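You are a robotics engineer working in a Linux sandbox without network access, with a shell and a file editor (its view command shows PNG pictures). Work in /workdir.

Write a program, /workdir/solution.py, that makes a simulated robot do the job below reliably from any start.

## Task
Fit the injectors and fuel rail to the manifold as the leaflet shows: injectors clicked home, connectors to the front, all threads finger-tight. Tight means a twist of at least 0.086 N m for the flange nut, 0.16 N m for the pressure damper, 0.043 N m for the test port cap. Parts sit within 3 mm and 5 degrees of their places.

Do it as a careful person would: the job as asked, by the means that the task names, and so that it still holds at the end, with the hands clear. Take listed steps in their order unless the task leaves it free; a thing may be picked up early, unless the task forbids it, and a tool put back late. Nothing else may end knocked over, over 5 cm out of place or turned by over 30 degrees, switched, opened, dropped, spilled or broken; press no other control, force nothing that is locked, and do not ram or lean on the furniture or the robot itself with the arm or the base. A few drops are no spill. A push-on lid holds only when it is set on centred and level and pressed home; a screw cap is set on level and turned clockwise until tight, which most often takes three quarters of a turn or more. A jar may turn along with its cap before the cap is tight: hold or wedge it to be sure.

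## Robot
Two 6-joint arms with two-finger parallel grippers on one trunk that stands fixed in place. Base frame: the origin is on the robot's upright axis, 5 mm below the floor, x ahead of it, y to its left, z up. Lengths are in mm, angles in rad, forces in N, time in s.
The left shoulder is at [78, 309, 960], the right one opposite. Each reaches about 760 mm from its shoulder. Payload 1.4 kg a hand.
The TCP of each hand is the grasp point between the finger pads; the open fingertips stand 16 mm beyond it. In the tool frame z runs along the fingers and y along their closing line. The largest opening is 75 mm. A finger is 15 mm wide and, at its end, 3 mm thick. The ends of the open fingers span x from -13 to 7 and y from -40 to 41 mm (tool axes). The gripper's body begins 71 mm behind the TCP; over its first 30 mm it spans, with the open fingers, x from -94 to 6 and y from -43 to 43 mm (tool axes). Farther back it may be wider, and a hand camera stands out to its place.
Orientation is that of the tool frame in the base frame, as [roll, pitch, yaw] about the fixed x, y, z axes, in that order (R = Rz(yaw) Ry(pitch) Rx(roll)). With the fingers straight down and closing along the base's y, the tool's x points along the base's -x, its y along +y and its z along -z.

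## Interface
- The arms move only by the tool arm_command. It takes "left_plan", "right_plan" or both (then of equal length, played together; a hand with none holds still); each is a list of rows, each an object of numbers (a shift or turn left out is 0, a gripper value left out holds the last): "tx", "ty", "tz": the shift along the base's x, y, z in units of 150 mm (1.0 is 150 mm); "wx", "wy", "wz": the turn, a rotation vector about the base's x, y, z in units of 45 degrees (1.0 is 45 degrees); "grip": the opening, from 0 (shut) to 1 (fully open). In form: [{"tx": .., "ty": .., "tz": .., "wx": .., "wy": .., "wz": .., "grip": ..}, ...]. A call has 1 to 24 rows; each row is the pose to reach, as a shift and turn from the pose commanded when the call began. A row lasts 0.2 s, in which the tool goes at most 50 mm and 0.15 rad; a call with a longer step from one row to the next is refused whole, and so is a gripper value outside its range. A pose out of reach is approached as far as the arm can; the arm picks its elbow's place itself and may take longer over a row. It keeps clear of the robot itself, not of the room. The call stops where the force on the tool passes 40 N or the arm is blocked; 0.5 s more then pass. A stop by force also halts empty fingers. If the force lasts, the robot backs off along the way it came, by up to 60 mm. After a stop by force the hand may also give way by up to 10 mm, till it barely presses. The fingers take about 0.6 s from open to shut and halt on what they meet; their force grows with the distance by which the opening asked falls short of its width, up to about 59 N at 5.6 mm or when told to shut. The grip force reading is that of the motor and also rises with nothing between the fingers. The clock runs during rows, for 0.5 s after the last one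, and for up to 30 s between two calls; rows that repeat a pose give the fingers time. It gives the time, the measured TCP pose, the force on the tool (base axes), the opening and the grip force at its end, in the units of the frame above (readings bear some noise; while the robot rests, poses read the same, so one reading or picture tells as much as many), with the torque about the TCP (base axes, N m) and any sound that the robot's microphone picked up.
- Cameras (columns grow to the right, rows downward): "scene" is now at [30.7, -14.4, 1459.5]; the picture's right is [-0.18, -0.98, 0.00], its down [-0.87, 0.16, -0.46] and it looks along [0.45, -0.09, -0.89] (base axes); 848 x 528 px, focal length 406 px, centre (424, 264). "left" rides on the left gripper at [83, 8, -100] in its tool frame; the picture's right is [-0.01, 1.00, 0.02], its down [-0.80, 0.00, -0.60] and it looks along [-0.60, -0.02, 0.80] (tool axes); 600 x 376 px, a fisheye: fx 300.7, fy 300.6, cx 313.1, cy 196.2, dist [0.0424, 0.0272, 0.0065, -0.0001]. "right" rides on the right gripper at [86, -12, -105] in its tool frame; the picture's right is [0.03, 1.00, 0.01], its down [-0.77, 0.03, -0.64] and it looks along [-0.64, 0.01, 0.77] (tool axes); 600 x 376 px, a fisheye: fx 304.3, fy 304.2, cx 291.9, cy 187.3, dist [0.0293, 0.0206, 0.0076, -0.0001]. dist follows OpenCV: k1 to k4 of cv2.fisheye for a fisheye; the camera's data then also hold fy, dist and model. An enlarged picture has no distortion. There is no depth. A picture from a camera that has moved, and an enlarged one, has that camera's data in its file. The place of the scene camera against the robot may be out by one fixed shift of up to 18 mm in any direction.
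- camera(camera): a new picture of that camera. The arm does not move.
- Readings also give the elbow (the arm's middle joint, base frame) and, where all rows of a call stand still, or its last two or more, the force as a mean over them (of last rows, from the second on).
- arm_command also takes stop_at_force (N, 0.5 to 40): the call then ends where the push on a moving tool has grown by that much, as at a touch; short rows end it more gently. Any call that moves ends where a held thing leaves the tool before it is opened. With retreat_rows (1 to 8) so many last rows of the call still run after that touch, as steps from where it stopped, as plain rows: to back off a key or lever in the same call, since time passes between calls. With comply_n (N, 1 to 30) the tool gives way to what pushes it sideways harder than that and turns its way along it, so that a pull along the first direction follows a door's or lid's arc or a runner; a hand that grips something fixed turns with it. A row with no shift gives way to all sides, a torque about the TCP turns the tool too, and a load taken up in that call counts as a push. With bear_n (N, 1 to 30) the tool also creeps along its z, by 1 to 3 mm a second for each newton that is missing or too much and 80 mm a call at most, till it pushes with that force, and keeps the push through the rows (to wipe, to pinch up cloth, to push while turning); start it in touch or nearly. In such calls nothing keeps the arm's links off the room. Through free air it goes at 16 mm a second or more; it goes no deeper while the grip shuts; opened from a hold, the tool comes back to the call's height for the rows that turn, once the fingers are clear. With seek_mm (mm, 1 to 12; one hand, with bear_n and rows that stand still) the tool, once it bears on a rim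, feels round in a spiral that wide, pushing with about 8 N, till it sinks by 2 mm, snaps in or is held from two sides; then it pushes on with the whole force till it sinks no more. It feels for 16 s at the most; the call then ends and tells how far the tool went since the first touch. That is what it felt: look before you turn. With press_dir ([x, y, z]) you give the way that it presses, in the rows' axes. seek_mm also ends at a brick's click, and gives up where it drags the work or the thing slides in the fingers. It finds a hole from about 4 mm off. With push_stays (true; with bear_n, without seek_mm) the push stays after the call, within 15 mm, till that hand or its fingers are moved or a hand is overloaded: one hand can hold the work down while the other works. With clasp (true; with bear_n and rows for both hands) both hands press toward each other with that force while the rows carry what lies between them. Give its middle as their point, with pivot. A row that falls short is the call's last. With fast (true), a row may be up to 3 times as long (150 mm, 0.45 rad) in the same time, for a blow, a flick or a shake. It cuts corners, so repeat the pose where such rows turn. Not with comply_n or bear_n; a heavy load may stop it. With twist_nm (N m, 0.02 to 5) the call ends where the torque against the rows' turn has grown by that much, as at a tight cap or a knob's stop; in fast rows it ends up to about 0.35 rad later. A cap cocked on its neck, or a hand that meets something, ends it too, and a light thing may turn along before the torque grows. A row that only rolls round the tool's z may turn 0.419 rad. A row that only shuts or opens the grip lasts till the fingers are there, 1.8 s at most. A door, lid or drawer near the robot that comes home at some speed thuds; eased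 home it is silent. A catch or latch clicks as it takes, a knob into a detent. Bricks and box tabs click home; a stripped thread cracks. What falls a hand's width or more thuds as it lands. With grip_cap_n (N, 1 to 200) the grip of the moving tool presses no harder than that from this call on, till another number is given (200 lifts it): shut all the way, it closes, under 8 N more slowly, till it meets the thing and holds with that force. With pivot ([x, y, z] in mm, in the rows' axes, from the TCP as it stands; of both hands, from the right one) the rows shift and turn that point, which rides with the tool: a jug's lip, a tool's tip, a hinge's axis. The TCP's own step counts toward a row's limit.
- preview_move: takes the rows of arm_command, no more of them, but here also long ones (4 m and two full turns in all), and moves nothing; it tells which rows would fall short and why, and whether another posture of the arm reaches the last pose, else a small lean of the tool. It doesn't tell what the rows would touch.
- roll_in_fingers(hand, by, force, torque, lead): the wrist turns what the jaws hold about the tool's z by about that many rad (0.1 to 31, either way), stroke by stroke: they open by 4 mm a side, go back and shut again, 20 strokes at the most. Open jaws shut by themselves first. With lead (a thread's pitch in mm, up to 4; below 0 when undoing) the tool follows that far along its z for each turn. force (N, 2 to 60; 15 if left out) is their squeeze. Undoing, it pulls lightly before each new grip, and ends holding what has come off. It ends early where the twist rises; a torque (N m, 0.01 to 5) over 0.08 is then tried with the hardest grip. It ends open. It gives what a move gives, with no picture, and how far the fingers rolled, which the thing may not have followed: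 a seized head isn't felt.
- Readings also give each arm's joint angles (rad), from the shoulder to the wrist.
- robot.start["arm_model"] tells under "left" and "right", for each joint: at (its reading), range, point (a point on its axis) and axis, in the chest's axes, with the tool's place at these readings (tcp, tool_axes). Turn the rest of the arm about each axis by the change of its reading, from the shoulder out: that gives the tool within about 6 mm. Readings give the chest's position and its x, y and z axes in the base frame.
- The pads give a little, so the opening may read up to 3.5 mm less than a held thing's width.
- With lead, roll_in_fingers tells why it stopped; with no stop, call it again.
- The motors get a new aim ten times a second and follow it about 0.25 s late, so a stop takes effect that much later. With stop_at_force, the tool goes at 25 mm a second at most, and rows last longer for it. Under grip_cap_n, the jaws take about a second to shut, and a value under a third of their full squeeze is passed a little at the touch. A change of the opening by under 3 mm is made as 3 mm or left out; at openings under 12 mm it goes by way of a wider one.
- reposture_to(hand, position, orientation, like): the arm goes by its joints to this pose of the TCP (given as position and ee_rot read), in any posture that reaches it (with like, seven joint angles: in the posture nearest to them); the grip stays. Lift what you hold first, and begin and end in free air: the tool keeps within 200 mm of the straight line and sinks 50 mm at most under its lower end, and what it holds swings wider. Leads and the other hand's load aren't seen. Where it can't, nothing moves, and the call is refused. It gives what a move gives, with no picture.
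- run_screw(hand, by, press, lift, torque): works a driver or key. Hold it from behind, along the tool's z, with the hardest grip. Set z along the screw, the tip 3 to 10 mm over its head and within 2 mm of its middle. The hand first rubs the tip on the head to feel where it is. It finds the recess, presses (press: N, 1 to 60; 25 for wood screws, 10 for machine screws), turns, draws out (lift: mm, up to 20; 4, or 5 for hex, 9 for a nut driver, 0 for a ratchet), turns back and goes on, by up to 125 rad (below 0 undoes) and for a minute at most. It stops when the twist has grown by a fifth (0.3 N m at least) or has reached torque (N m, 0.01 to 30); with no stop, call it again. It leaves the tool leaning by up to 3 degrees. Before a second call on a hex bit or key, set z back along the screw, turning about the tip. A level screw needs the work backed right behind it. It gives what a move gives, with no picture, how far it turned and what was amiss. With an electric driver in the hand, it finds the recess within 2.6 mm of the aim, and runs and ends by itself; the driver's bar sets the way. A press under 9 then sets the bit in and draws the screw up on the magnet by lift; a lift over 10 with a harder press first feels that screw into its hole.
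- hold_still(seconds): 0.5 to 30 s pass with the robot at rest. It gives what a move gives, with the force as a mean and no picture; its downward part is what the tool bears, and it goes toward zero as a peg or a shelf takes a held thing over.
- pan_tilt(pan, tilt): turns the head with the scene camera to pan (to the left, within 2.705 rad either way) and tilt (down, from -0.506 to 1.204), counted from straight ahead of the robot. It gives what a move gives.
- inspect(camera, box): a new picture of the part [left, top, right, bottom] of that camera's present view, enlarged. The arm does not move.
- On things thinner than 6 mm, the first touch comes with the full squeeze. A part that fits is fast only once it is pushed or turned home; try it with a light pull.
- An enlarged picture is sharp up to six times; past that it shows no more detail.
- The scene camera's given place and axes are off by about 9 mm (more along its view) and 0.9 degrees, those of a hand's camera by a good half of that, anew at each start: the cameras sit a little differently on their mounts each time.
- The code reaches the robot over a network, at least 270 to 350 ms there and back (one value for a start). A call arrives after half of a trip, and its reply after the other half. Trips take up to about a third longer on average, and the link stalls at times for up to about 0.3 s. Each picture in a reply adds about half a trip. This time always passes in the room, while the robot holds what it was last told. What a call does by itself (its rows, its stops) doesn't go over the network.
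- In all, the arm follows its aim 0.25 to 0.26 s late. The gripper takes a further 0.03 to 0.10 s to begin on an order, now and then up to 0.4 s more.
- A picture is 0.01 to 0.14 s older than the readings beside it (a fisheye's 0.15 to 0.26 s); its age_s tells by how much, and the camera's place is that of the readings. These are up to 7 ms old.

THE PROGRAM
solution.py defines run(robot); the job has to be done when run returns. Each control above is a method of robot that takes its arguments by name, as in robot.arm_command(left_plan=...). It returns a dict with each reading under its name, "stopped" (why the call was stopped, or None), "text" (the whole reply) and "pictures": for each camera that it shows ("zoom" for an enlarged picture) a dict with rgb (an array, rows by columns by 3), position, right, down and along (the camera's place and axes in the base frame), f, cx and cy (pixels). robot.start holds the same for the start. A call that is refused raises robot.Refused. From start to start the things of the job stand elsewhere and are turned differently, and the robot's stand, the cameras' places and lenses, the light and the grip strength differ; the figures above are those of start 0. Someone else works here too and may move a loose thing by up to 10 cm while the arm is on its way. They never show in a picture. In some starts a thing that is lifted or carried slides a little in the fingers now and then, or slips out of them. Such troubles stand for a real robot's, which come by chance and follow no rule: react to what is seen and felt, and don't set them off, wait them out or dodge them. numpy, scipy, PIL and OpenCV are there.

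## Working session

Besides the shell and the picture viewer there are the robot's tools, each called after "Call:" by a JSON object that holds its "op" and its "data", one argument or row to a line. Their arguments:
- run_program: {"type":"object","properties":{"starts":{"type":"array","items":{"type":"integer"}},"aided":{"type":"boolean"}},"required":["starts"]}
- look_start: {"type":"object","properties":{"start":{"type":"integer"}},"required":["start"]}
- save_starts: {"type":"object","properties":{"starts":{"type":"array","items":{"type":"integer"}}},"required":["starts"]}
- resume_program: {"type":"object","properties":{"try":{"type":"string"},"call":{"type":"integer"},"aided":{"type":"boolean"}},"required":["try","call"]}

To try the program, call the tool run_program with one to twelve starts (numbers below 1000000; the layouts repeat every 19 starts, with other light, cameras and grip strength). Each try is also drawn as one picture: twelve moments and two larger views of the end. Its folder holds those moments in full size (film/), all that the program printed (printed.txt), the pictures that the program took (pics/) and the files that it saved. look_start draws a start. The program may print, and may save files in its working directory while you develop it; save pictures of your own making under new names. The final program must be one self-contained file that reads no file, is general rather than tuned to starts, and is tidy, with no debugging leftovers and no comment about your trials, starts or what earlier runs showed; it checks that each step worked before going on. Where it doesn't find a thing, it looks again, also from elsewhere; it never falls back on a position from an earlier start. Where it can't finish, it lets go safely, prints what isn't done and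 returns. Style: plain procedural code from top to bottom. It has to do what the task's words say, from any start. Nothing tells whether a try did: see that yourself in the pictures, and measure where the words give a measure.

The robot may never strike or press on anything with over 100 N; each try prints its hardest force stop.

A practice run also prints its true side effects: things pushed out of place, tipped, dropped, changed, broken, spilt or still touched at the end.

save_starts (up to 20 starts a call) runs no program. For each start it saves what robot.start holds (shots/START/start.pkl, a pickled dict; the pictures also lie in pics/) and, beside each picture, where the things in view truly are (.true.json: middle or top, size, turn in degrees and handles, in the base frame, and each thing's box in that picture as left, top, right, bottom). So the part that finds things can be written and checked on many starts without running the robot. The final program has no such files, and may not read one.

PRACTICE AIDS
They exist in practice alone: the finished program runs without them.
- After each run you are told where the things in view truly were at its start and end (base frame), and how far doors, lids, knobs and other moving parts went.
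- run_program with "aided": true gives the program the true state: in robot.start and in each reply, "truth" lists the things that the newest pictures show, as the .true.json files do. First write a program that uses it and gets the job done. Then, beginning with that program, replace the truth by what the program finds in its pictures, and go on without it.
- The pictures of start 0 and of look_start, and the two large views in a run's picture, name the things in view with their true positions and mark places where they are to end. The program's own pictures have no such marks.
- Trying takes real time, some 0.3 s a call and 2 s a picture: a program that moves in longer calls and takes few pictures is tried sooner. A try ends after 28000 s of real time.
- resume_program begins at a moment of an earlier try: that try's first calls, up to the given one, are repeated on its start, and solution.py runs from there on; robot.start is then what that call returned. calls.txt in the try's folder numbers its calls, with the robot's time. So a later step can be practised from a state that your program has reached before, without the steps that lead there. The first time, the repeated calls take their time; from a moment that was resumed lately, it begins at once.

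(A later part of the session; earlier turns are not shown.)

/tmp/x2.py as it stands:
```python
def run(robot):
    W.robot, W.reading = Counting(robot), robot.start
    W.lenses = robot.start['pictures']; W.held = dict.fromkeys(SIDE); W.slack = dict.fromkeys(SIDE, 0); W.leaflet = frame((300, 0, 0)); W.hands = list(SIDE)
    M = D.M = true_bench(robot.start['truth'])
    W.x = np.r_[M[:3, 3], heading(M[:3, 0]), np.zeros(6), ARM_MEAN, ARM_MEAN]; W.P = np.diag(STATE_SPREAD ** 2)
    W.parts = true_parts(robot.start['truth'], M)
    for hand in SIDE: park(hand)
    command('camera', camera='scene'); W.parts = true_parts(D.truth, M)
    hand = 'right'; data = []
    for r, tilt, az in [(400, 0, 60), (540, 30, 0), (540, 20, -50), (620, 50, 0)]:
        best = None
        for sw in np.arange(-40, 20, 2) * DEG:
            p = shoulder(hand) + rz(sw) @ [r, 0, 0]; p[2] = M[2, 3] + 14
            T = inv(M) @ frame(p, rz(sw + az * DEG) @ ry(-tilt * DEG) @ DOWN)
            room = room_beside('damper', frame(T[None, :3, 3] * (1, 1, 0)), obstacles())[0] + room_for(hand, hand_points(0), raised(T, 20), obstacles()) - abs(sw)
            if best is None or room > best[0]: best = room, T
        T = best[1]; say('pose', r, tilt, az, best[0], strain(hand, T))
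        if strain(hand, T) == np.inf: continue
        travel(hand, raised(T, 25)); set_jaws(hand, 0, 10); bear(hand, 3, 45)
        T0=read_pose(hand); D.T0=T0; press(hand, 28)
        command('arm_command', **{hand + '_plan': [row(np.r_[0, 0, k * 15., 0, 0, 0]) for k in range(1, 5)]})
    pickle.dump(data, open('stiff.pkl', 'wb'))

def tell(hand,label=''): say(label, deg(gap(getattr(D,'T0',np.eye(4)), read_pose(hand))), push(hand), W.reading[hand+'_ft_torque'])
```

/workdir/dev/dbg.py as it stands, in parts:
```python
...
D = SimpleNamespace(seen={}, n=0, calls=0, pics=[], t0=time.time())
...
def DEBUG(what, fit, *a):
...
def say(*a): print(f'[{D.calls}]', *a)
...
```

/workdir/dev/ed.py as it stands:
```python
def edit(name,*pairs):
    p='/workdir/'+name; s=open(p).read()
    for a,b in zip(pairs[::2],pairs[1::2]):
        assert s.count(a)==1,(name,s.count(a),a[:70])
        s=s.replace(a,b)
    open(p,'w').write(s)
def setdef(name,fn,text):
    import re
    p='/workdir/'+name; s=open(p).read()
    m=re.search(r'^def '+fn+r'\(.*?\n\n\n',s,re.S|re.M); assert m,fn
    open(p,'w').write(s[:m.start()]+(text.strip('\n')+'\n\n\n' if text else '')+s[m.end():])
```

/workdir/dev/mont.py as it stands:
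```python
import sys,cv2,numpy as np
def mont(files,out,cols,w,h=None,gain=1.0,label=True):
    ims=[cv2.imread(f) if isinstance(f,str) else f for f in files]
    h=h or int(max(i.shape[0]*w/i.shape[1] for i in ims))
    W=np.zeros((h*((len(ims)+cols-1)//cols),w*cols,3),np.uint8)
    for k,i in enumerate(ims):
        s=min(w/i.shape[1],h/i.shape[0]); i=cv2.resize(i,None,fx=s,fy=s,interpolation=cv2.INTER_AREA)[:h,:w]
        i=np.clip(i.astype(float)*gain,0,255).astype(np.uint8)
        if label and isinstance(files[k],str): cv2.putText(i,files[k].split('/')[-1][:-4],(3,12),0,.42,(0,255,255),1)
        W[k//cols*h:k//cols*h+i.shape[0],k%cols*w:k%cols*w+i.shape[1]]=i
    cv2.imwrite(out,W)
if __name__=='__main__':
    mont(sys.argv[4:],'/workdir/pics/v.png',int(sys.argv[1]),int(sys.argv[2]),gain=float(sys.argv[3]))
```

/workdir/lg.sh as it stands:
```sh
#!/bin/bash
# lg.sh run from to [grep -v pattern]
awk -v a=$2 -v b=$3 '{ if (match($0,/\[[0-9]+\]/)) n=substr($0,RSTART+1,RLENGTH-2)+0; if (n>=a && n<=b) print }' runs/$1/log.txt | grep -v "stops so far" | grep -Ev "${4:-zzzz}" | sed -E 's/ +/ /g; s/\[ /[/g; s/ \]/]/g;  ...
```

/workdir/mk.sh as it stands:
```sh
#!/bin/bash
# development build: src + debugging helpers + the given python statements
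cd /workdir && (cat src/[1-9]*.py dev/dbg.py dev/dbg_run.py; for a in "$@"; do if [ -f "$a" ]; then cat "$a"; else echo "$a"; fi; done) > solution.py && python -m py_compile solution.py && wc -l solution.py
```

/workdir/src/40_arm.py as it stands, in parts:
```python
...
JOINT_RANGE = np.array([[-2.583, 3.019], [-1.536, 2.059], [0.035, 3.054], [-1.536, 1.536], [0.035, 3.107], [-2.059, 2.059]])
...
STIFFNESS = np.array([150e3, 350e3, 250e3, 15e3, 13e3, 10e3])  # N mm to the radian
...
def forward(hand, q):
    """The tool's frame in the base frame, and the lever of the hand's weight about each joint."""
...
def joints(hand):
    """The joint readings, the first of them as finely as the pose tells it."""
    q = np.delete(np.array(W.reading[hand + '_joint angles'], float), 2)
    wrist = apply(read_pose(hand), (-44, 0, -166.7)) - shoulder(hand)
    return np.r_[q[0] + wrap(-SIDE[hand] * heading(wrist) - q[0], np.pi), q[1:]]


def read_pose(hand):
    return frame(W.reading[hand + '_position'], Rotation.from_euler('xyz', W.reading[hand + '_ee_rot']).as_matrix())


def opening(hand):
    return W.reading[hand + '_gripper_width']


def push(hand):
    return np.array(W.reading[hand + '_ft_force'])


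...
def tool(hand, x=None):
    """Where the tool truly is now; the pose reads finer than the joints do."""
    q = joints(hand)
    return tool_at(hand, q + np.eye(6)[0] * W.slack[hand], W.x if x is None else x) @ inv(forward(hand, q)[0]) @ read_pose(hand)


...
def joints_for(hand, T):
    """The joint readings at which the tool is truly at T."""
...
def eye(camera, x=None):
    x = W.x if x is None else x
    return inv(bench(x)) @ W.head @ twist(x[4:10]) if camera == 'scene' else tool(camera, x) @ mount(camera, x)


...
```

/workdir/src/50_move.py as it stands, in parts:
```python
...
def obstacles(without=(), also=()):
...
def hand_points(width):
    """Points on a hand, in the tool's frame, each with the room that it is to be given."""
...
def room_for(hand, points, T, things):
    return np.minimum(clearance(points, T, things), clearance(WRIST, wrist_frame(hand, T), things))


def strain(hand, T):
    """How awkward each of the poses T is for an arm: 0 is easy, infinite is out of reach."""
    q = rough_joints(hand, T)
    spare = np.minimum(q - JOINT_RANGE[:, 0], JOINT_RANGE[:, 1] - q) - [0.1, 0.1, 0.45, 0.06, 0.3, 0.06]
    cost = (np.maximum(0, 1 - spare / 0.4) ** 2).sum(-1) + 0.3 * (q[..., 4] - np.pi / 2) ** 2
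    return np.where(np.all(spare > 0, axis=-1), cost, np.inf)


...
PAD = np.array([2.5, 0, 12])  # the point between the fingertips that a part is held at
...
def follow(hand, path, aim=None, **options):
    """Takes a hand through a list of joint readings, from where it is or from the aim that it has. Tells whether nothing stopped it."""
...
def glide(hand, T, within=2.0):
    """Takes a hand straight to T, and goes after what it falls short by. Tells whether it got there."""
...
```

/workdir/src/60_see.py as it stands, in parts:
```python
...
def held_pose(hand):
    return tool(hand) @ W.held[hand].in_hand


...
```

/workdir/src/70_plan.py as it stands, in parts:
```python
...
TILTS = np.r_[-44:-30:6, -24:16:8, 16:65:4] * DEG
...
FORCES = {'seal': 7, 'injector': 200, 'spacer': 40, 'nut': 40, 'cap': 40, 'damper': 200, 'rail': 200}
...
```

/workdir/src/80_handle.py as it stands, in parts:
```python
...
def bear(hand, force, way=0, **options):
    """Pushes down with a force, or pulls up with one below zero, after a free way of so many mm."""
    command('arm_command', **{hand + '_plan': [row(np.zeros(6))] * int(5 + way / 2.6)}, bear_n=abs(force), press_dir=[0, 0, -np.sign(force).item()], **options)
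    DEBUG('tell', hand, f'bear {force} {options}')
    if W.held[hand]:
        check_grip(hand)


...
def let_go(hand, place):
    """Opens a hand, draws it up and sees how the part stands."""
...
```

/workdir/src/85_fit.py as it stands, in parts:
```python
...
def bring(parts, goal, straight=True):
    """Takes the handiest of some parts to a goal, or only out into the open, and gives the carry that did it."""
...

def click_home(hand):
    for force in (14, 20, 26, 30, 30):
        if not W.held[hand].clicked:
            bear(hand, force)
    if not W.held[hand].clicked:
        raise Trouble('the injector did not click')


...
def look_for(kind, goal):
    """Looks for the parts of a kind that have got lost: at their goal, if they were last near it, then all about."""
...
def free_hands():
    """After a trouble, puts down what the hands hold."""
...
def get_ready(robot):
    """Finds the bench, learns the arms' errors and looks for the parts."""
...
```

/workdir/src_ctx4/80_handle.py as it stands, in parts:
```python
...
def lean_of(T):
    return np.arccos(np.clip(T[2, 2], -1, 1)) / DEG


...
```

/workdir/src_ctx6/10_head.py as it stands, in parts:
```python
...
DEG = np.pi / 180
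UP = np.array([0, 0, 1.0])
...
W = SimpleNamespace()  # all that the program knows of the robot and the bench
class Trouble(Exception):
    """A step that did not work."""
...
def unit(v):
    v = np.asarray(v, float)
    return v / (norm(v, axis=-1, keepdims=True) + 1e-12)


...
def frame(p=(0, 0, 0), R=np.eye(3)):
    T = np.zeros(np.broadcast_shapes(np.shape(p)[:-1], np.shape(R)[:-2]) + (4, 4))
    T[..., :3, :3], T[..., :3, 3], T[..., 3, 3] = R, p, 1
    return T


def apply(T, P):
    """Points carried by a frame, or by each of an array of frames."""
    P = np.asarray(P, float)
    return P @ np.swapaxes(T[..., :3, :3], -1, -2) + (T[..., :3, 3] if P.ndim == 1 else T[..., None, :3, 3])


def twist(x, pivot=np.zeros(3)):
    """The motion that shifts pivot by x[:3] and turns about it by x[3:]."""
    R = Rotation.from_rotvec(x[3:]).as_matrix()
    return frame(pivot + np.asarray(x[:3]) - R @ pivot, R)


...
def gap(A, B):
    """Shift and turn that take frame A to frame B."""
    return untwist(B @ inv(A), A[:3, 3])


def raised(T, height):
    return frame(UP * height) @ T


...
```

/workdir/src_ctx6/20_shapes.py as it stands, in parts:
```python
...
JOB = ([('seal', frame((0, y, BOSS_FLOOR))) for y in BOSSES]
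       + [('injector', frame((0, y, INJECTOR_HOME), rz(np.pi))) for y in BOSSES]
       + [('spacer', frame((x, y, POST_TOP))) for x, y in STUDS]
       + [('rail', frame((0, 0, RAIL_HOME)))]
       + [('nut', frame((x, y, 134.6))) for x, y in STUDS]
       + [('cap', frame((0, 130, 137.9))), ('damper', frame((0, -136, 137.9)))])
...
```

```bash
cd /workdir && ./lg.sh 046_start4 0 100 | cut -c1-130
```

```text
[3] pose 400 0 60 37.9 3.913701843918321e-12
[6] bear 3 {} [460.5 -328.8 757.7 -84.5 158.8 -0.1] [-0.9 0.3 3.7] [0.02, -0.02, 0.0]
[7] press [-0. 0.9 -0.5 0.1 0.1 0.0] [0.4 0.6 6.2] [0.01, 0.0, 0.0]
[8] press [-0.2 0.4 -0.9 0.1 -0.2 -0.] [1. 0.9 9.4] [0.09, 0.0, -0.0]
[9] press [-0.3 0.7 -1.3 0.1 -0.2 -0.] [1.1 0.7 12.7] [0.11, -0.03, 0.0]
[10] press [-0.5 0.6 -2. 0.1 0.1 -0.] [1.8 0.9 16.7] [0.1, -0.05, -0.0]
[11] press [-0.6 0.7 -2.4 0.2 0.3 0.] [-0.6 0.9 17.5] [0.06, -0.04, 0.0]
[12] press [-0.8 1.1 -2.9 0.2 0.3 0.] [1.2 1.4 21.8] [0.16, -0.02, -0.0]
[13] press [-1.3 1. -3.3 0.1 0.4 -0.] [2.4 1. 23.1] [0.09, -0.03, -0.0]
[14] press [-1.9 0.5 -4.1 0.2 0.3 -0.1] [0.5 2.3 25.7] [0.04, -0.01, 0.0]
[15] press [-1.9 0.7 -4.5 0.2 0.5 -0.] [-0.9 1.3 27.] [0.15, -0.05, 0.0]
[16] press [-3. 0.6 -5.1 0.1 0.4 -0.1] [1.8 1.4 27.5] [0.17, 0.0, 0.0]
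[17] press [-2.6 0.6 -5. 0.2 0.3 -0.1] [-0.9 1.5 29.6] [0.1, -0.03, 0.0]
[18] let up [-0.5 -0.2 -0.3 -0.2 0.1 -0.1] [-3.3 0.8 3.7] [0.05, 0.01, 0.0]
[19] pose 540 30 0 36.6 3.913701843918321e-12
[22] bear 3 {} [143.6 28.7 8. 15.0 -28.4 -54.4] [-5.3 0.3 4.8] [0.0, 0.03, -0.0]
[23] press [-0.5 0.2 -0.5 0.1 0.2 0.1] [-4. -0.5 5.3] [0.0, 0.01, -0.0]
[24] press [-0.6 0.6 -1.3 0.1 0.2 -0.0] [0.5 0.5 11.9] [0.01, 0.05, 0.0]
[25] press [-1.5 -0.3 -2.1 0.1 0.2 -0.0] [-1.5 -0.3 13.8] [0.02, 0.08, -0.0]
[26] press [-1.9 -0.2 -3.2 0.1 0.5 -0.1] [-3.6 0.3 15.4] [0.0, 0.05, 0.0]
[27] press [-2.5 0.2 -4.1 0.1 0.2 -0.1] [-1.3 -0.2 20.5] [0.04, 0.13, -0.0]
[28] press [-4.3 1.1 -6.3 0.1 0.9 -0.0] [-2.7 0.2 23.4] [0.08, 0.16, 0.1]
[29] press [-5.7 -0.2 -7.9 -0.1 1.6 -0.1] [-3.7 1.3 26.8] [0.05, 0.1, -0.0]
[30] let up [0.2 0.2 0.4 0.2 0.1 0.0] [1.3 0.2 5.6] [0.05, 0.08, 0.0]
[31] pose 540 20 -50 36.5 0.06257250572722865
[34] bear 3 {} [-1.1 0.3 -2.7 4.9 9.4 -50.0] [-1.5 0. 4.1] [0.06, 0.0, -0.0]
[35] press [-0.2 -0.1 -1. -0.0 0.1 0.0] [-7.6 -1.1 8.3] [0.01, -0.01, 0.0]
[36] press [-0.4 0.2 -1.1 -0.0 0. 0.0] [4.8 0.4 10.6] [0.02, 0.1, 0.0]
[37] press [-1. 0.2 -2. -0.1 0.0 0.0] [2.9 0.6 14.7] [0.07, 0.11, 0.0]
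[38] press [-0.9 -1. -3.2 0.0 0.5 -0.0] [-3.7 -0.1 17.] [0.01, 0.03, 0.0]
[39] press [-1.6 0.3 -4.3 0.0 0.4 0.1] [-1.2 0.4 18.7] [0.08, 0.09, 0.0]
[40] press [-1.8 -0.1 -4.8 0.1 0.6 0.0] [-1. 0.3 21.] [0.04, 0.05, 0.0]
[41] press [-4.4 0.1 -6.8 0.1 0.6 0.0] [-0.1 0.4 24.9] [0.0, 0.1, 0.0]
[42] press [-4. 0.3 -7.6 0.0 0.7 0.1] [-3.6 0.4 26.7] [0.02, 0.08, 0.0]
[43] press [-4.7 -0.3 -9.4 0.0 1.1 -0.0] [-2.2 0.8 27.5] [-0.01, 0.09, -0.0]
[44] press [-4.6 -0.2 -9.6 0.0 1.1 -0.0] [-0.8 0. 29.5] [0.09, 0.09, -0.0]
[45] let up [0.4 -1.6 0.3 -0.3 0.0 -0.1] [4.1 0.8 5.9] [0.03, 0.05, -0.0]
[46] pose 620 50 0 38.3 3.913701843918321e-12
[49] bear 3 {} [81.9 0.7 6. -13.2 -28.1 48.7] [-4.3 -0.9 4.9] [0.0, 0.02, 0.0]
[50] press [-0.6 -0.1 -1.1 0.0 0.1 -0.0] [-4.9 0.2 6.2] [-0.05, 0.03, -0.0]
[51] press [-1. 0.1 -2.4 0. 0.1 0.] [-4.4 -0.1 12.9] [0.05, 0.12, -0.0]
[52] press [-1.8 1.1 -3.7 -0.1 0.4 0.2] [-5.6 -0.6 13.] [0.01, -0.01, 0.0]
[53] press [-2.5 -0.7 -5.5 0. 0.9 0.1] [-6.4 0.5 18.7] [-0.04, 0.05, -0.0]
[54] press [-3.8 -0.3 -7.8 0.0 1.3 0.1] [-9.1 0.3 23.1] [-0.04, 0.0, -0.0]
[55] press [-6.5 -0.7 -12.1 0.0 1.4 0.] [-9.8 0.2 27.6] [0.02, 0.07, -0.0]
[56] let up [0.4 -0.4 0.6 0.1 -0.1 0.1] [0.2 0.4 4.9] [0.01, 0.08, 0.0]
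```

```bash
cd /workdir && cat > /tmp/e.py <<'EOF'
exec(open('/workdir/dev/ed.py').read())
setdef('src/80_handle.py', 'press', '''
def press(hand, force):
    """Presses straight down, harder and harder up to a force or a click, and lets up. Each joint is asked for as much more as it yields."""
    start, part = read_pose(hand), W.held[hand]
    aim = first = joints(hand)
    here, *near = apply(forward(hand, first + 1e-5 * np.eye(7, 6, -1))[0], PAD)[:, 2]
    yielding = (near - here) / 1e-5 / STIFFNESS
    for _ in range(14):
        more, moved_by = min(3, force - push(hand)[2]), gap(start, read_pose(hand))
        if more < 0.5 or norm(moved_by[:3]) > 20 or norm(moved_by[3:]) > 5 * DEG or (part and part.clicked):
            break
        before, aim = aim, aim - more * yielding
        if not follow(hand, np.linspace(before, aim, 4)[1:], before):
            return
        DEBUG('tell', hand, 'press')
    follow(hand, np.linspace(aim, first, 9)[1:], aim)
    DEBUG('tell', hand, 'let up')
''')
EOF
python /tmp/e.py; sed -i 's/(400, 0, 60), (540, 30, 0), (540, 20, -50), (620, 50, 0)/(400, -20, 0), (540, 30, 0), (540, 30, -60), (620, 50, 0), (560, 50, 0)/' /tmp/x2.py; ./mk.sh /tmp/x2.py
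```

```text
2111 solution.py
```

Call:
{"op": "run_program", "data": {
  "starts": [4,23],
  "aided": true
}}

```text
start 4: the program ran to its end; ended at 154 s after 82 calls; force stops 0; side effects: none; picture: runs/047_start4/film.png
truly, at the start (base frame, mm): injector seal middle [435.0, -188.0, 749.0], turned -23.0 degrees; injector seal middle [370.0, -321.0, 749.0], turned 144.0 degrees; injector seal middle [607.0, 305.0, 749.0], turned -89.0 degrees; injector seal middle [453.0, -264.0, 749.0], turned 109.0 degrees; fuel rail middle [331.0, 50.0, 771.0], turned -91.0 degrees; rail spacer middle [620.0, -113.0, 755.0], turned -72.0 degrees; orange injector middle [367.0, 297.0, 785.0], turned -161.0 degrees; orange injector middle [415.0, 297.0, 785.0], turned -173.0 degrees; orange injector middle [458.0, 296.0, 785.0], turned -155.0 degrees; orange injector middle [506.0, 296.0, 785.0], turned -169.0 degrees; flange nut middle [568.0, 496.0, 748.0], turned 116.0 degrees; flange nut middle [360.0, 474.0, 748.0], turned -111.0 degrees; pressure damper middle [566.0, -135.0, 761.0], turned -78.0 degrees; test port cap middle [389.0, 456.0, 751.0], turned -155.0 degrees
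truly, at the end (base frame, mm): injector seal middle [435.0, -188.0, 749.0], turned -23.0 degrees; injector seal middle [370.0, -321.0, 749.0], turned 144.0 degrees; injector seal middle [607.0, 305.0, 749.0], turned -89.0 degrees; injector seal middle [453.0, -264.0, 749.0], turned 109.0 degrees; fuel rail middle [331.0, 50.0, 771.0], turned -91.0 degrees; rail spacer middle [620.0, -113.0, 755.0], turned -72.0 degrees; orange injector middle [367.0, 297.0, 785.0], turned -161.0 degrees; orange injector middle [415.0, 297.0, 785.0], turned -173.0 degrees; orange injector middle [458.0, 296.0, 785.0], turned -155.0 degrees; orange injector middle [506.0, 296.0, 785.0], turned -169.0 degrees; flange nut middle [568.0, 496.0, 748.0], turned 116.0 degrees; flange nut middle [360.0, 474.0, 748.0], turned -111.0 degrees; pressure damper middle [566.0, -135.0, 761.0], turned -78.0 degrees; test port cap middle [389.0, 456.0, 751.0], turned -155.0 degrees; carb cleaner can middle [844.0, -521.0, 851.0], turned -99.0 degrees; leaflet middle [792.0, 67.0, 875.0], turned -91.0 degrees

start 23: the program ran to its end; ended at 147 s after 77 calls; force stops 1, the hardest at 46 N; side effects: none; picture: runs/047_start23/film.png
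truly, at the start (base frame, mm): injector seal middle [435.0, -188.0, 749.0], turned -23.0 degrees; injector seal middle [370.0, -321.0, 749.0], turned 144.0 degrees; injector seal middle [607.0, 305.0, 749.0], turned -89.0 degrees; injector seal middle [453.0, -264.0, 749.0], turned 109.0 degrees; fuel rail middle [331.0, 50.0, 771.0], turned -91.0 degrees; rail spacer middle [620.0, -113.0, 755.0], turned -72.0 degrees; orange injector middle [367.0, 297.0, 785.0], turned -161.0 degrees; orange injector middle [415.0, 297.0, 785.0], turned -173.0 degrees; orange injector middle [458.0, 296.0, 785.0], turned -155.0 degrees; orange injector middle [506.0, 296.0, 785.0], turned -169.0 degrees; flange nut middle [568.0, 496.0, 748.0], turned 116.0 degrees; flange nut middle [360.0, 474.0, 748.0], turned -111.0 degrees; pressure damper middle [566.0, -135.0, 761.0], turned -78.0 degrees; test port cap middle [389.0, 456.0, 751.0], turned -155.0 degrees
truly, at the end (base frame, mm): injector seal middle [435.0, -188.0, 749.0], turned -23.0 degrees; injector seal middle [370.0, -321.0, 749.0], turned 144.0 degrees; injector seal middle [607.0, 305.0, 749.0], turned -89.0 degrees; injector seal middle [453.0, -264.0, 749.0], turned 109.0 degrees; fuel rail middle [331.0, 50.0, 771.0], turned -91.0 degrees; rail spacer middle [620.0, -113.0, 755.0], turned -72.0 degrees; orange injector middle [367.0, 297.0, 785.0], turned -161.0 degrees; orange injector middle [415.0, 297.0, 785.0], turned -173.0 degrees; orange injector middle [458.0, 296.0, 785.0], turned -155.0 degrees; orange injector middle [506.0, 296.0, 785.0], turned -169.0 degrees; flange nut middle [568.0, 496.0, 748.0], turned 116.0 degrees; flange nut middle [360.0, 474.0, 748.0], turned -111.0 degrees;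 pressure damper middle [566.0, -135.0, 761.0], turned -78.0 degrees; test port cap middle [389.0, 456.0, 751.0], turned -155.0 degrees; carb cleaner can middle [844.0, -521.0, 851.0], turned -99.0 degrees; leaflet middle [792.0, 67.0, 875.0], turned -91.0 degrees
```

```bash
cd /workdir && for s in 4 23; do ./lg.sh 047_start$s 0 100 | cut -c1-130 | awk '/pose|bear|let up|stopped|text/ {if (/let up/) print last; print; k=0} /press/ {k++; if (k%3==0) print} {last=$0}'; done
```

```text
[3] pose 400 -20 0 37.1 1.2318808267537142
[6] bear 3 {} [466.4 -328.1 756. -6.2 -161.6 -1.0] [7.2 -0.3 6.1] [0.03, -0.03, 0.0]
[9] press [0.7 0.8 -1.9 0. -0.1 0.2] [-0.3 0.1 11.] [0.06, -0.01, 0.0]
[12] press [2.6 0.4 -4.2 0.0 -0.5 0.1] [-13.2 1.6 25.1] [-0.14, -1.84, -0.0]
[13] press [2.6 1. -4.6 0.0 -0.5 0.2] [-18.6 0.8 28.] [-0.13, -1.68, 0.0]
[14] let up [-1.6 1. 0. -0.0 0.2 0.2] [-2.1 0.8 0.9] [-0.03, -0.07, -0.0]
[15] text: right hand out of reach, approached as far as the arm can: row 4 (row 4: joint 4 at its end (1 is at the shoulder); sho
[15] pose 540 30 0 36.6 3.913701843918321e-12
[18] bear 3 {} [119.3 27.8 8.6 -1.5 -44.6 3.8] [-2. -0.3 5.7] [-0.01, 0.09, -0.0]
[21] press [-1.4 0.4 -2. -0.1 0.2 0.0] [0.1 -0.1 12.7] [0.04, 0.16, -0.0]
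[24] press [-4.1 0.5 -4.9 -0.2 0.8 -0.0] [1.3 -0.6 21.5] [0.03, 0.09, 0.0]
[27] press [-7.4 -0.3 -9. -0.3 1.7 -0.0] [-0.6 0.5 26.5] [0.01, 0.05, -0.0]
[30] press [-9.8 0.1 -13.1 -0.3 1.8 -0.0] [3.7 0.6 27.1] [0.02, 0.01, -0.0]
[31] press [-9.7 -0.7 -13.6 -0.3 2.1 -0.0] [0.1 0. 28.3] [-0.02, 0.05, -0.0]
[32] let up [-0.1 0.8 -0.2 -0.3 0.2 0.0] [-6. -0.9 5.5] [0.0, 0.01, 0.0]
[33] pose 540 30 -60 36.6 0.06556578632375543
[36] bear 3 {} [16.3 -0.2 -2.1 -1.8 -4.1 -59.9] [1.2 1.3 4.4] [0.06, -0.01, -0.0]
[39] press [-0.8 -0.7 -2.6 -0.1 0.5 0.2] [-3.2 -0.4 12.4] [-0.03, -0.01, 0.0]
[42] press [-3.3 -0.2 -5.1 -0.2 0.8 0.3] [-0.6 -0.2 21.2] [-0.05, 0.07, 0.0]
[45] press [-6. -0.1 -8.3 -0.1 1.4 0.1] [1.8 0.8 26.5] [-0.09, 0.03, -0.0]
[48] press [-7.5 0. -11.8 -0.0 1.9 0.3] [-1.2 -0.1 26.2] [-0.17, -0.01, 0.0]
[50] press [-8.5 0.8 -14.2 -0.1 2.0 0.3] [1.7 -0.4 27.3] [-0.05, 0.01, 0.0]
[51] let up [-0.1 -1.5 0.3 -0.6 0.0 -0.0] [1.8 0.3 5.5] [-0.03, 0.01, -0.0]
[52] pose 620 50 0 38.3 3.913701843918321e-12
[55] bear 3 {} [81.9 2.5 6.8 -10.7 -17.9 59.2] [-5.5 0.3 5.8] [-0.03, 0.01, -0.0]
[58] press [-1.7 1. -3.5 -0.0 0.4 0.1] [-1.5 0.4 13.4] [-0.01, 0.05, 0.0]
[61] press [-5.1 0.6 -8.8 -0.1 1.3 0.0] [-2.1 0.8 20.6] [0.0, -0.06, -0.0]
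[64] press [-9.4 0.4 -16.1 -0.1 2.2 0.1] [1.5 1.3 22.2] [-0.01, -0.22, -0.0]
[65] press [-10.8 0.3 -19.6 -0.1 2.6 0.0] [0.9 0.2 24.5] [-0.03, -0.21, -0.0]
[66] let up [0.9 0.8 1.1 -0.0 -0.4 0.0] [-0.7 -0.2 1.5] [-0.03, 0.04, 0.0]
[67] pose 560 50 0 38.3 3.91370184439952e-12
[70] bear 3 {} [-58.8 -1.8 -0.4 -0.4 0. -0.0] [-3.2 0.3 5.2] [-0.01, 0.06, 0.0]
[73] press [-1.9 -0.4 -3. -0. -0.1 -0.] [-2.4 -1.1 13.4] [0.04, 0.05, 0.0]
[76] press [-5.9 -0. -7.7 -0.1 0.7 0.0] [-1.8 1. 20.1] [0.05, -0.03, -0.0]
[79] press [-10.2 -0.6 -14.9 0. 1.7 0.0] [2.2 0.5 21.5] [0.0, -0.21, 0.0]
[80] press [-11.3 -0.3 -16.9 0. 2.0 0.1] [6.1 0.7 21.4] [-0.03, -0.16, -0.0]
[81] let up [-0. -0.3 -0.1 0.1 -0.1 0.1] [-4. 0.2 6.2] [-0.02, 0.12, -0.0]
[3] pose 400 -20 0 37.1 1.2318808267537142
[6] bear 3 {} [461. -325.4 755.9 -5.4 -160.6 -1.2] [5.6 -0.7 3.1] [-0.03, -0.02, 0.0]
[9] press [1.7 -0.4 -2.5 -0.0 -0.2 0.] [-17.9 1.6 14.9] [-0.08, -1.28, 0.0]
[10] stopped: stopped in row 3 (right hand): the force on the tool passed its limit at 46 N (the readings are from after the stop)
[11] text: right hand out of reach, approached as far as the arm can: row 4 (row 4: joint 4 at its end (1 is at the shoulder); sho
[11] pose 540 30 0 36.6 3.913701843918321e-12
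[14] bear 3 {} [126.2 27.2 8.7 -1.6 -45.5 3.5] [-0.5 -0.8 5.7] [0.01, 0.1, 0.0]
[17] press [-1. -0.3 -1.9 -0.1 0.2 -0.0] [-2.5 -0.3 12.5] [0.0, 0.11, 0.0]
[20] press [-4.7 -1.5 -5.6 -0.3 0.6 -0.1] [-0.7 0.1 23.3] [0.05, 0.1, -0.0]
[23] press [-7.7 -1.3 -9.7 -0.2 1.4 -0.1] [-0.8 -0.9 26.3] [0.02, 0.09, -0.0]
[26] press [-9.5 -0.8 -13.3 -0.3 1.7 -0.0] [2.5 -0.1 26.5] [0.04, 0.04, -0.0]
[27] press [-9.9 -2. -13.7 -0.2 1.6 -0.0] [3.2 -0.1 27.9] [0.01, 0.06, -0.0]
[28] let up [-0.3 -0.3 -0.2 -0.2 -0.1 -0.0] [-4.5 0.4 4.6] [0.02, 0.02, 0.0]
[29] pose 540 30 -60 36.6 0.06556578632375543
[32] bear 3 {} [16.6 -0.1 -2.1 -1.7 -4.0 -59.6] [0.5 1.2 6.1] [0.01, 0.06, 0.0]
[35] press [-1.1 0.3 -2.8 -0.4 0.2 -0.2] [-1.9 0.6 12.7] [-0.04, 0.03, 0.0]
[38] press [-3. 0.1 -5.1 -0.1 0.8 -0.1] [-0.4 1. 22.1] [-0.03, 0.0, 0.0]
[41] press [-6.4 -0.3 -8.9 -0.2 1.3 -0.1] [-1.9 0.8 26.8] [-0.09, -0.07, -0.0]
[44] press [-8.2 0. -12.4 -0.0 1.6 -0.1] [1.5 0.5 27.4] [-0.09, 0.0, 0.0]
[46] press [-8.5 0.5 -13.7 0.0 2.0 -0.0] [2.5 -0.3 27.9] [-0.08, 0.02, -0.0]
[47] let up [0.3 -0.2 0.8 -0.7 -0.0 -0.4] [-2.4 -0.2 1.8] [-0.01, 0.06, -0.0]
[48] pose 620 50 0 38.3 3.913701843918321e-12
[51] bear 3 {} [82.8 -0.5 6.7 -10.8 -18.6 58.9] [-2.9 -0.5 5.1] [-0.03, 0.07, -0.0]
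[54] press [-1.9 0.3 -3.7 -0.0 0.5 0.0] [-3.7 0.4 12.5] [-0.05, -0.03, -0.0]
[57] press [-6.6 0.1 -10.4 -0.0 1.3 0.0] [-0.2 0.2 20.1] [0.02, -0.01, 0.0]
[60] press [-10.2 0.5 -18.9 -0.0 2.6 0.0] [-0.8 0.1 23.5] [-0.02, -0.2, -0.0]
[60] press [-10.2 0.5 -18.9 -0.0 2.6 0.0] [-0.8 0.1 23.5] [-0.02, -0.2, -0.0]
[61] let up [1.1 0.3 0.1 -0.1 -0.0 0.1] [-0.9 0.4 3.5] [-0.02, 0.14, -0.0]
[62] pose 560 50 0 38.3 3.91370184439952e-12
[65] bear 3 {} [-60.6 -1.3 -0.3 -0.5 -0.0 -0.2] [-3.9 0.4 6.1] [-0.01, 0.06, 0.0]
[68] press [-1.8 -0.1 -3. 0.1 0.4 0.0] [-2.9 0.2 12.2] [-0.01, 0.0, -0.0]
[71] press [-6.1 -1.6 -8.2 0.1 1.0 -0.1] [-0.8 1.1 17.9] [-0.01, -0.02, 0.0]
[74] press [-9.4 -1.5 -13.2 0.1 1.5 -0.0] [3.7 0.2 22.2] [0.0, -0.14, -0.0]
[75] press [-11.1 -0.6 -17.2 0.1 2.1 -0.0] [5.4 -0.1 22.5] [-0.05, -0.15, -0.0]
[76] let up [0.9 -2.7 0.4 0.4 -0.3 -0.0] [-3. 0.6 1.7] [0.03, -0.01, -0.0]
```

```bash
cd /workdir
cat dev/seals.py | head -40; python dev/seals.py 043 | cut -c1-200
```

```text
import re,glob,sys,numpy as np
def vec(s): return np.array([float(v) for v in s.split()])
for d in sorted(glob.glob(f'/workdir/runs/{sys.argv[1]}*')):
    out=[]
    for l in open(d+'/log.txt'):
        if 'PLAN seal' in l:
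            m=re.search(r'seal \[(.*?)\] -> \[(.*?)\] (\w).*tilts (\d+) (\d+)',l); src=vec(m[1])
            out.append(('\n   ' if src[2]<20 else ' RE')+f'{m[3]}{m[5]}'+('' if 'final' in l else '(relay)'))
        elif 'PLAN' in l: break
        elif 'shut' in l: out.append('w'+re.search(r' w ([\d.]+)',l)[1])
        elif 'seek_mm' in l: out.append('s')
        elif 'CHECK seal' in l:
            m=re.search(r'seal \[(.*?)\] tilt \[(.*?)\]',l); p=vec(m[1]); t=vec(m[2])
            out.append(f'{np.hypot(*t):.0f}°/{p[2]-47.4:.1f}')
        elif 'stopped:' in l: out.append('STOP')
    print(d.split('start')[1],' '.join(out).replace('\n   ',' |'))
76  |l16  |l16 w19.6 s 2°/0.9  |r20 w19.6 s 1°/0.7  |r16 w20.4 0°/2.5 7°/2.0 0°/1.1  |r8 w19.8 s 7°/1.9 4°/1.1 0°/0.3
77  |r0 w19.9 s 9°/2.5 0°/1.5  |r0 w19.8 s 0°/0.9  |r32 w20.2 s 12°/3.1 10°/3.1 8°/3.0 1°/1.0  |r52 w19.8 STOP s 5°/2.4 4°/1.6 0°/1.1
78  |r16 w19.5 s 0°/0.7  |r0 w20.5 s 8°/3.9 6°/4.0 5°/4.1 5°/4.4 4°/4.4  REr0 w19.8 s 13°/3.4 11°/3.4 11°/3.3 0°/1.2  |l44 w20.5 s 12°/2.6 9°/3.0 19°/3.9 9°/2.7 7°/2.6  REr8 w19.5 s 2°/0.8  |l48(relay
84  |l16 w20.7 s 19°/3.5 9°/2.7 8°/2.3 1°/0.6  |r8 w20.0 s 7°/3.3 4°/3.9 7°/2.7 2°/1.4  |l36 w19.8 0°/2.7 14°/2.6 11°/2.1 4°/1.2 13°/2.8  REr8 w19.6 1°/1.5  |l0(relay) w20.0 0°/-46.1  |r0 w20.2 s 1°/2
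85  |l8 w19.8 s 1°/1.0  |r0  |r0 w19.8 s 9°/3.0 7°/2.9 7°/3.0 6°/3.2 6°/2.2  REr8 w20.2 s 0°/1.0  |r0 w20.0 s 1°/1.5  |l44 w20.7 1°/3.1 12°/2.9 14°/2.7 20°/3.9 19°/3.8  REr16 w20.7 s 10°/3.5 10°/3.5 1
86  |l0 w19.4 0°/2.7 0°/1.1  |l16 w19.8 s 8°/2.4 1°/1.3  |r0 w19.4 s 1°/1.5  |r24 w19.4 11°/3.3 11°/3.0 10°/2.9 12°/3.1 8°/2.3  REr16 w19.4 8°/2.9 1°/1.4
88  |l0 w20.6 s 0°/2.9 10°/3.1 0°/0.9  |l0 w19.0 s 4°/2.9 11°/2.8 0°/0.5  |r24 w19.7 0°/0.5  |l28  |l32 w20.9 4°/3.6 2°/3.8 14°/3.3 6°/3.4 6°/3.3  REr16 w19.9 s 14°/3.1 9°/2.6 8°/2.5 2°/0.8
89  |l0 w20.0 s 11°/2.8 8°/3.0 5°/2.7 10°/2.9 0°/1.1  |l0 w20.0 s 1°/1.7  |l8 w18.9 s 6°/3.9 0°/3.1 8°/2.8 0°/1.5  |r0 w20.0 s 0°/1.1
90  |l8 w20.7 s 3°/4.0 2°/3.9 9°/2.7 1°/1.1  |r8 w20.7 s 3°/2.6 4°/1.8 0°/1.3  |r0 w20.7 0°/3.4 0°/2.7 1°/1.3  |l0(relay) w20.0 0°/-46.9  |r0 w20.0 s 8°/2.4 10°/2.3 5°/1.7 0°/0.6
91  |l0 w20.2 s 2°/1.1  |r8 w19.8 s 8°/3.2 7°/3.3 6°/3.4 6°/3.2 4°/2.7  |l16 w20.2 4°/2.6 8°/2.0 2°/1.0  |r16 w19.6 s 12°/2.5 11°/2.5 11°/2.4 9°/2.4 8°/2.2  REr8 w20.0 s 5°/2.5 1°/1.4
93  |r0 w19.9 s 1°/2.8 6°/2.8 0°/1.6  |r0 w19.5 s 0°/1.0  |r8 w20.4 STOP s 5°/3.2 1°/2.6 12°/3.8 STOP 1°/1.2  |r44 w19.5 s 12°/2.8 11°/2.8 10°/2.7 0°/0.8
94  |r20 w18.0 s 2°/1.2  |r28 w20.4 0°/2.6 12°/3.1 2°/1.7  |r44 w18.5 STOP s 2°/2.0 7°/2.4 1°/1.5  |r52 w19.2 s 19°/3.9 10°/3.0 9°/3.0 5°/2.7 4°/2.0
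```

```bash
cd /workdir && ./lg.sh 043_start78 100 175 "glide" | cut -c1-150 | grep -E "seal|bear|text" | head -50; ls runs/043_start78 | grep seal | sed -n 8,30p | tr '\n' ' '
```

```text
 [100] locate seal o20 q=0.6 n=414 [-0.3 -0.3 0.7 0.1 0. 0.] [-0.3 131.6 48.1]
[100] CHECK seal [-0.3 131.6 48.1] tilt [0. -0.1] yaw -29.3 TRUE [-1.3 131.5] foot 48 yaw -107
[100] PLAN seal [-153.2 -119.8 0.0] -> [0. 44. 47.4] right cost 0.4 width 33 tilts 0 0 az 90 -230 final real 318
 [103] locate seal o21 q=0.5 n=556 [-0.2 -0.5 0.8 0.3 0.1 0.] [-153.4 -120.3 0.8]
 [106] locate seal o22 q=0.6 n=536 [-0.4 -0.0 -0.5 0.1 0.0 -0.] [-153.9 -120.4 0.3]
 [111] held seal o23 q=0.58/0.6 n=475 [0.3 -0.0 -0.2 -0.0 -0.0 -0.0] w 20.5 
 [115] held seal o24 q=0.55/0.5 n=477 [-0.2 -0.5 -0.1 -0.0 -0.0 0.0] w 20.5 
[116] bear 5 {} pad [0.2 44.0 58.0] F [-4.2 -3.2 4.5] w 20.5 g 4.6 part [0.6 43.7 49.2] axis [-0.5 0.4]
[117] text: the right tool went since the first touch: [0.1, -0.4, -3.9]
[117] bear 6 {'seek_mm': 3} pad [0.7 43.4 54.2] F [-2.7 -1.2 4.] w 20.1 g 6.7 part [1.1 43.0 45.4] axis [-0.3 0.8]
 [122] locate seal o25 q=0.6 n=567 [-0.3 1.2 3.9 7.1 3.2 0.] [-0.3 45.2 51.3]
[122] CHECK seal [-0.3 45.2 51.3] tilt [3.2 -7.1] yaw 38.6 TRUE [-0.8 44.9] foot 49 yaw 40
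[130] bear 8 {} pad [-1.1 49.1 64.4] F [-1.0 -1.0 8.8] w 0.0 g 0.0
 [135] locate seal o26 q=0.5 n=549 [-0.1 0.0 0.0 -1.4 -1.9 -0.1] [-0.4 45.3 51.4]
[135] CHECK seal [-0.4 45.3 51.4] tilt [1.2 -5.7] yaw 38.6 TRUE [-0.8 44.9] foot 50 yaw 39
[142] bear 12 {} pad [-0.2 50.1 63.8] F [0.2 2.6 12.6] w 0.0 g 9.7
 [147] locate seal o27 q=0.5 n=549 [-0.0 0.1 0.0 -0.7 0.1 0.0] [-0.5 45.4 51.5]
[147] CHECK seal [-0.5 45.4 51.5] tilt [1.4 -4.9] yaw 38.6 TRUE [-0.9 45.9] foot 50 yaw 40
[154] bear 16 {} pad [0.2 50.0 63.2] F [-1.1 2.4 14.7] w 0.0 g 9.9
 [159] locate seal o28 q=0.5 n=552 [0.0 -0.0 0.2 0.0 -0.3 -0.0] [-0.4 45.3 51.7]
[159] CHECK seal [-0.4 45.3 51.7] tilt [1.1 -4.9] yaw 38.6 TRUE [-0.9 45.9] foot 50 yaw 39
[167] bear 16 {} pad [0.6 50.4 62.4] F [-3.5 1.2 16.2] w 0.0 g 0.3
 [172] locate seal o29 q=0.6 n=548 [0.0 0.0 0.0 -0.5 -0.2 -0.0] [-0.4 45.4 51.7]
[172] CHECK seal [-0.4 45.4 51.7] tilt [0.9 -4.3] yaw 38.6 TRUE [-0.9 45.9] foot 50 yaw 39
Trouble: the seal does not sit right
[172] TROUBLE the seal does not sit right ['fit_part:1783']
[172] PLAN seal [-0.4 45.4 51.7] -> [0. 44. 47.4] right cost 0.3 width 33 tilts 4 0 az -241 -230 final real 415
 [175] locate seal o30 q=0.5 n=542 [-0.0 0.1 -0.2 0.0 -0.1 -0.0] [-0.5 45.5 51.5]
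o019_held_seal.jpg o020_locate_seal.jpg o021_locate_seal.jpg o022_locate_seal.jpg o023_held_seal.jpg o024_held_seal.jpg o025_locate_seal.jpg o026_locate_seal.jpg o027_locate_seal.jpg o028_locate_seal.jpg o029_locate_seal.jpg o030_locate_seal.jpg o031_locate_seal.jpg o032_locate_seal.jpg o033_locate_seal.jpg o034_locate_seal.jpg o035_locate_seal.jpg o036_locate_seal.jpg o037_locate_seal.jpg o038_held_seal.jpg o039_held_seal.jpg o040_locate_seal.jpg o041_locate_seal.jpg 
```

```bash
cd /workdir && python dev/mont.py 3 500 1.3 runs/043_start78/o02{0,2,4,5,7,9}*.jpg
```

```text
(no output)
```

View /workdir/pics/v.png

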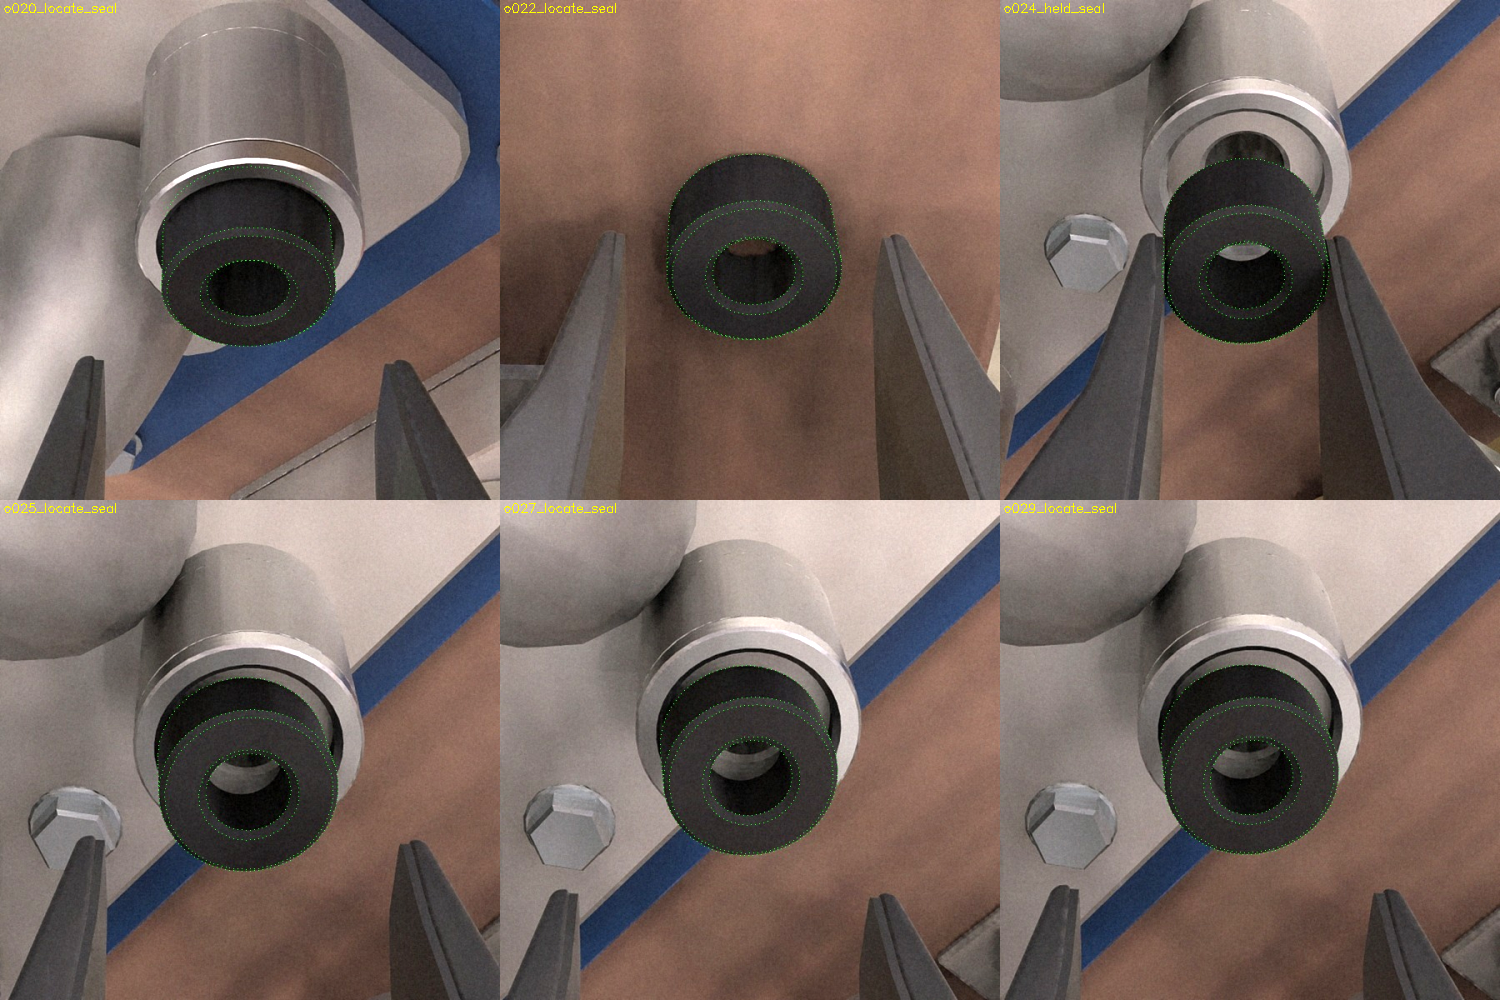

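```bash
cd /workdir && cat > /tmp/e.py <<'EOF'
exec(open('/workdir/dev/ed.py').read())
edit('src/80_handle.py', "norm(moved_by[:3]) > 20 or norm(moved_by[3:]) > 5 * DEG", "norm(moved_by[:3]) > 35 or norm(moved_by[3:]) > 6 * DEG",
"for _ in range(14):\n        more, moved_by", "for _ in range(18):\n        more, moved_by",
"before, aim = aim, aim - more * yielding", "before, aim = aim, np.clip(aim - more * yielding, *JOINT_RANGE.T)")
setdef('src/85_fit.py', 'click_home', '''
def click_home(hand):
    press(hand, 32)
    if not W.held[hand].clicked:
        raise Trouble('the injector did not click')
''')
EOF
python /tmp/e.py
cat > /tmp/x3.py <<'EOF'
old_lower, old_goal_costs = lower, goal_costs
def slide(hand, poses, force=2):
    follow(hand, [joints_for(hand, T) for T in poses], bear_n=force, press_dir=[0, 0, -1]); tell(hand, 'slid')
def lower(hand, place):
    part = W.held[hand]
    if part.kind != 'seal' or place[2, 3] == 0 or D.how == 'seek': return old_lower(hand, place)
    T = tool(hand); foot = held_pose(hand)[:3, 3]
    if D.how.startswith('tilt'):
        hinge = unit(T[:3, 1] * (1, 1, 0))
        options = [s * hinge for s in (1, -1)]
        def tipped(h): return twist(np.r_[-2 * np.cross(h, UP), h * 8 * DEG], foot) @ T
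        h = min(options, key=lambda h: min(9, strain(hand, tipped(h))) - min(4, room_for(hand, hand_points(21), raised(tipped(h), -8), obstacles())))
        glide(hand, tipped(h), 0.7); bear(hand, 2, 8)
        T = tool(hand); way = np.cross(h, UP)
        poses = [frame(way * k) @ T for k in range(1, 8)]
        poses += [twist(np.r_[way * (7 - 0.6 * k), -h * k * DEG], place[:3, 3]) @ T for k in range(1, 9)]
        slide(hand, poses); bear(hand, 3)
    if D.how == 'circle':
        bear(hand, 2, 8); T = tool(hand)
        k = np.arange(1, 49); r = 5 * np.minimum(k / 36, (48 - k) / 12)
        slide(hand, [frame((a * np.cos(b), a * np.sin(b), 0)) @ T for a, b in zip(r, k * 0.6)]); bear(hand, 3)
    if D.how == 'twist':
        bear(hand, 2, 8); T = tool(hand)
        k = np.arange(1, 49); r = 2.5 * np.minimum(k / 36, (48 - k) / 12)
        slide(hand, [twist(np.r_[a * np.cos(b * 0.4), a * np.sin(b * 0.4), 0, 0, 0, 0.17 * np.sin(b * np.pi / 4)], place[:3, 3]) @ T for a, b in zip(r, k)]); bear(hand, 3)
    return True
def goal_costs(kind, goal, things):
    return old_goal_costs(kind, goal, things) + (abs(TILTS / DEG - D.tilt) / 12)[:, None]
WAYS = [(7, 'tilt'), (12, 'tilt'), (7, 'circle'), (14, 'seek'), (9, 'twist')]
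def run(robot):
    get_ready(robot); rnd = np.random.default_rng(int(abs(W.x[0]) * 100))
    seals = [p for p in W.parts if p.kind == 'seal' and p.T is not None]
    part = min(seals, key=lambda p: norm(p.T[:3, 3] - (-100, 0, 0))); last = -1
    for k in range(CYCLES):
        FORCES['seal'], D.how = WAYS[k % len(WAYS)]; D.tilt = (0, 16, 36)[k // len(WAYS) % 3]
        last = (last + rnd.integers(1, 4)) % 4; goal = JOB[last][1]
        try:
            free_hands(); look_for('seal', goal)
            carry = bring([part], goal); w = opening(carry.hand); let_go(carry.hand, goal)
            say('SEAL', FORCES['seal'], D.how, round(180 - lean_of(carry.grip)), w, round(lean_of(part.T)), round(part.T[2, 3] - 47.4, 1))
        except Trouble as e: say('SEAL', FORCES['seal'], D.how, 'trouble', e)
CYCLES = 45
EOF
./mk.sh /tmp/x3.py; cat > dev/sealx.sh <<'EOF'
grep -h SEAL runs/$1_*/log.txt | awk '{k=$2" "$3; if ($4=="trouble") a[k]=a[k]" T"; else {a[k]=a[k]" "$4":"$6"/"$7; w[k]+=$5; n[k]++; if ($6<4 && $7<2) g[k]++}} END {for (k in a) print k, "w", w[k]/n[k], g[k]"/"n[k], a[k]}'
EOF
```

```text
2127 solution.py
```

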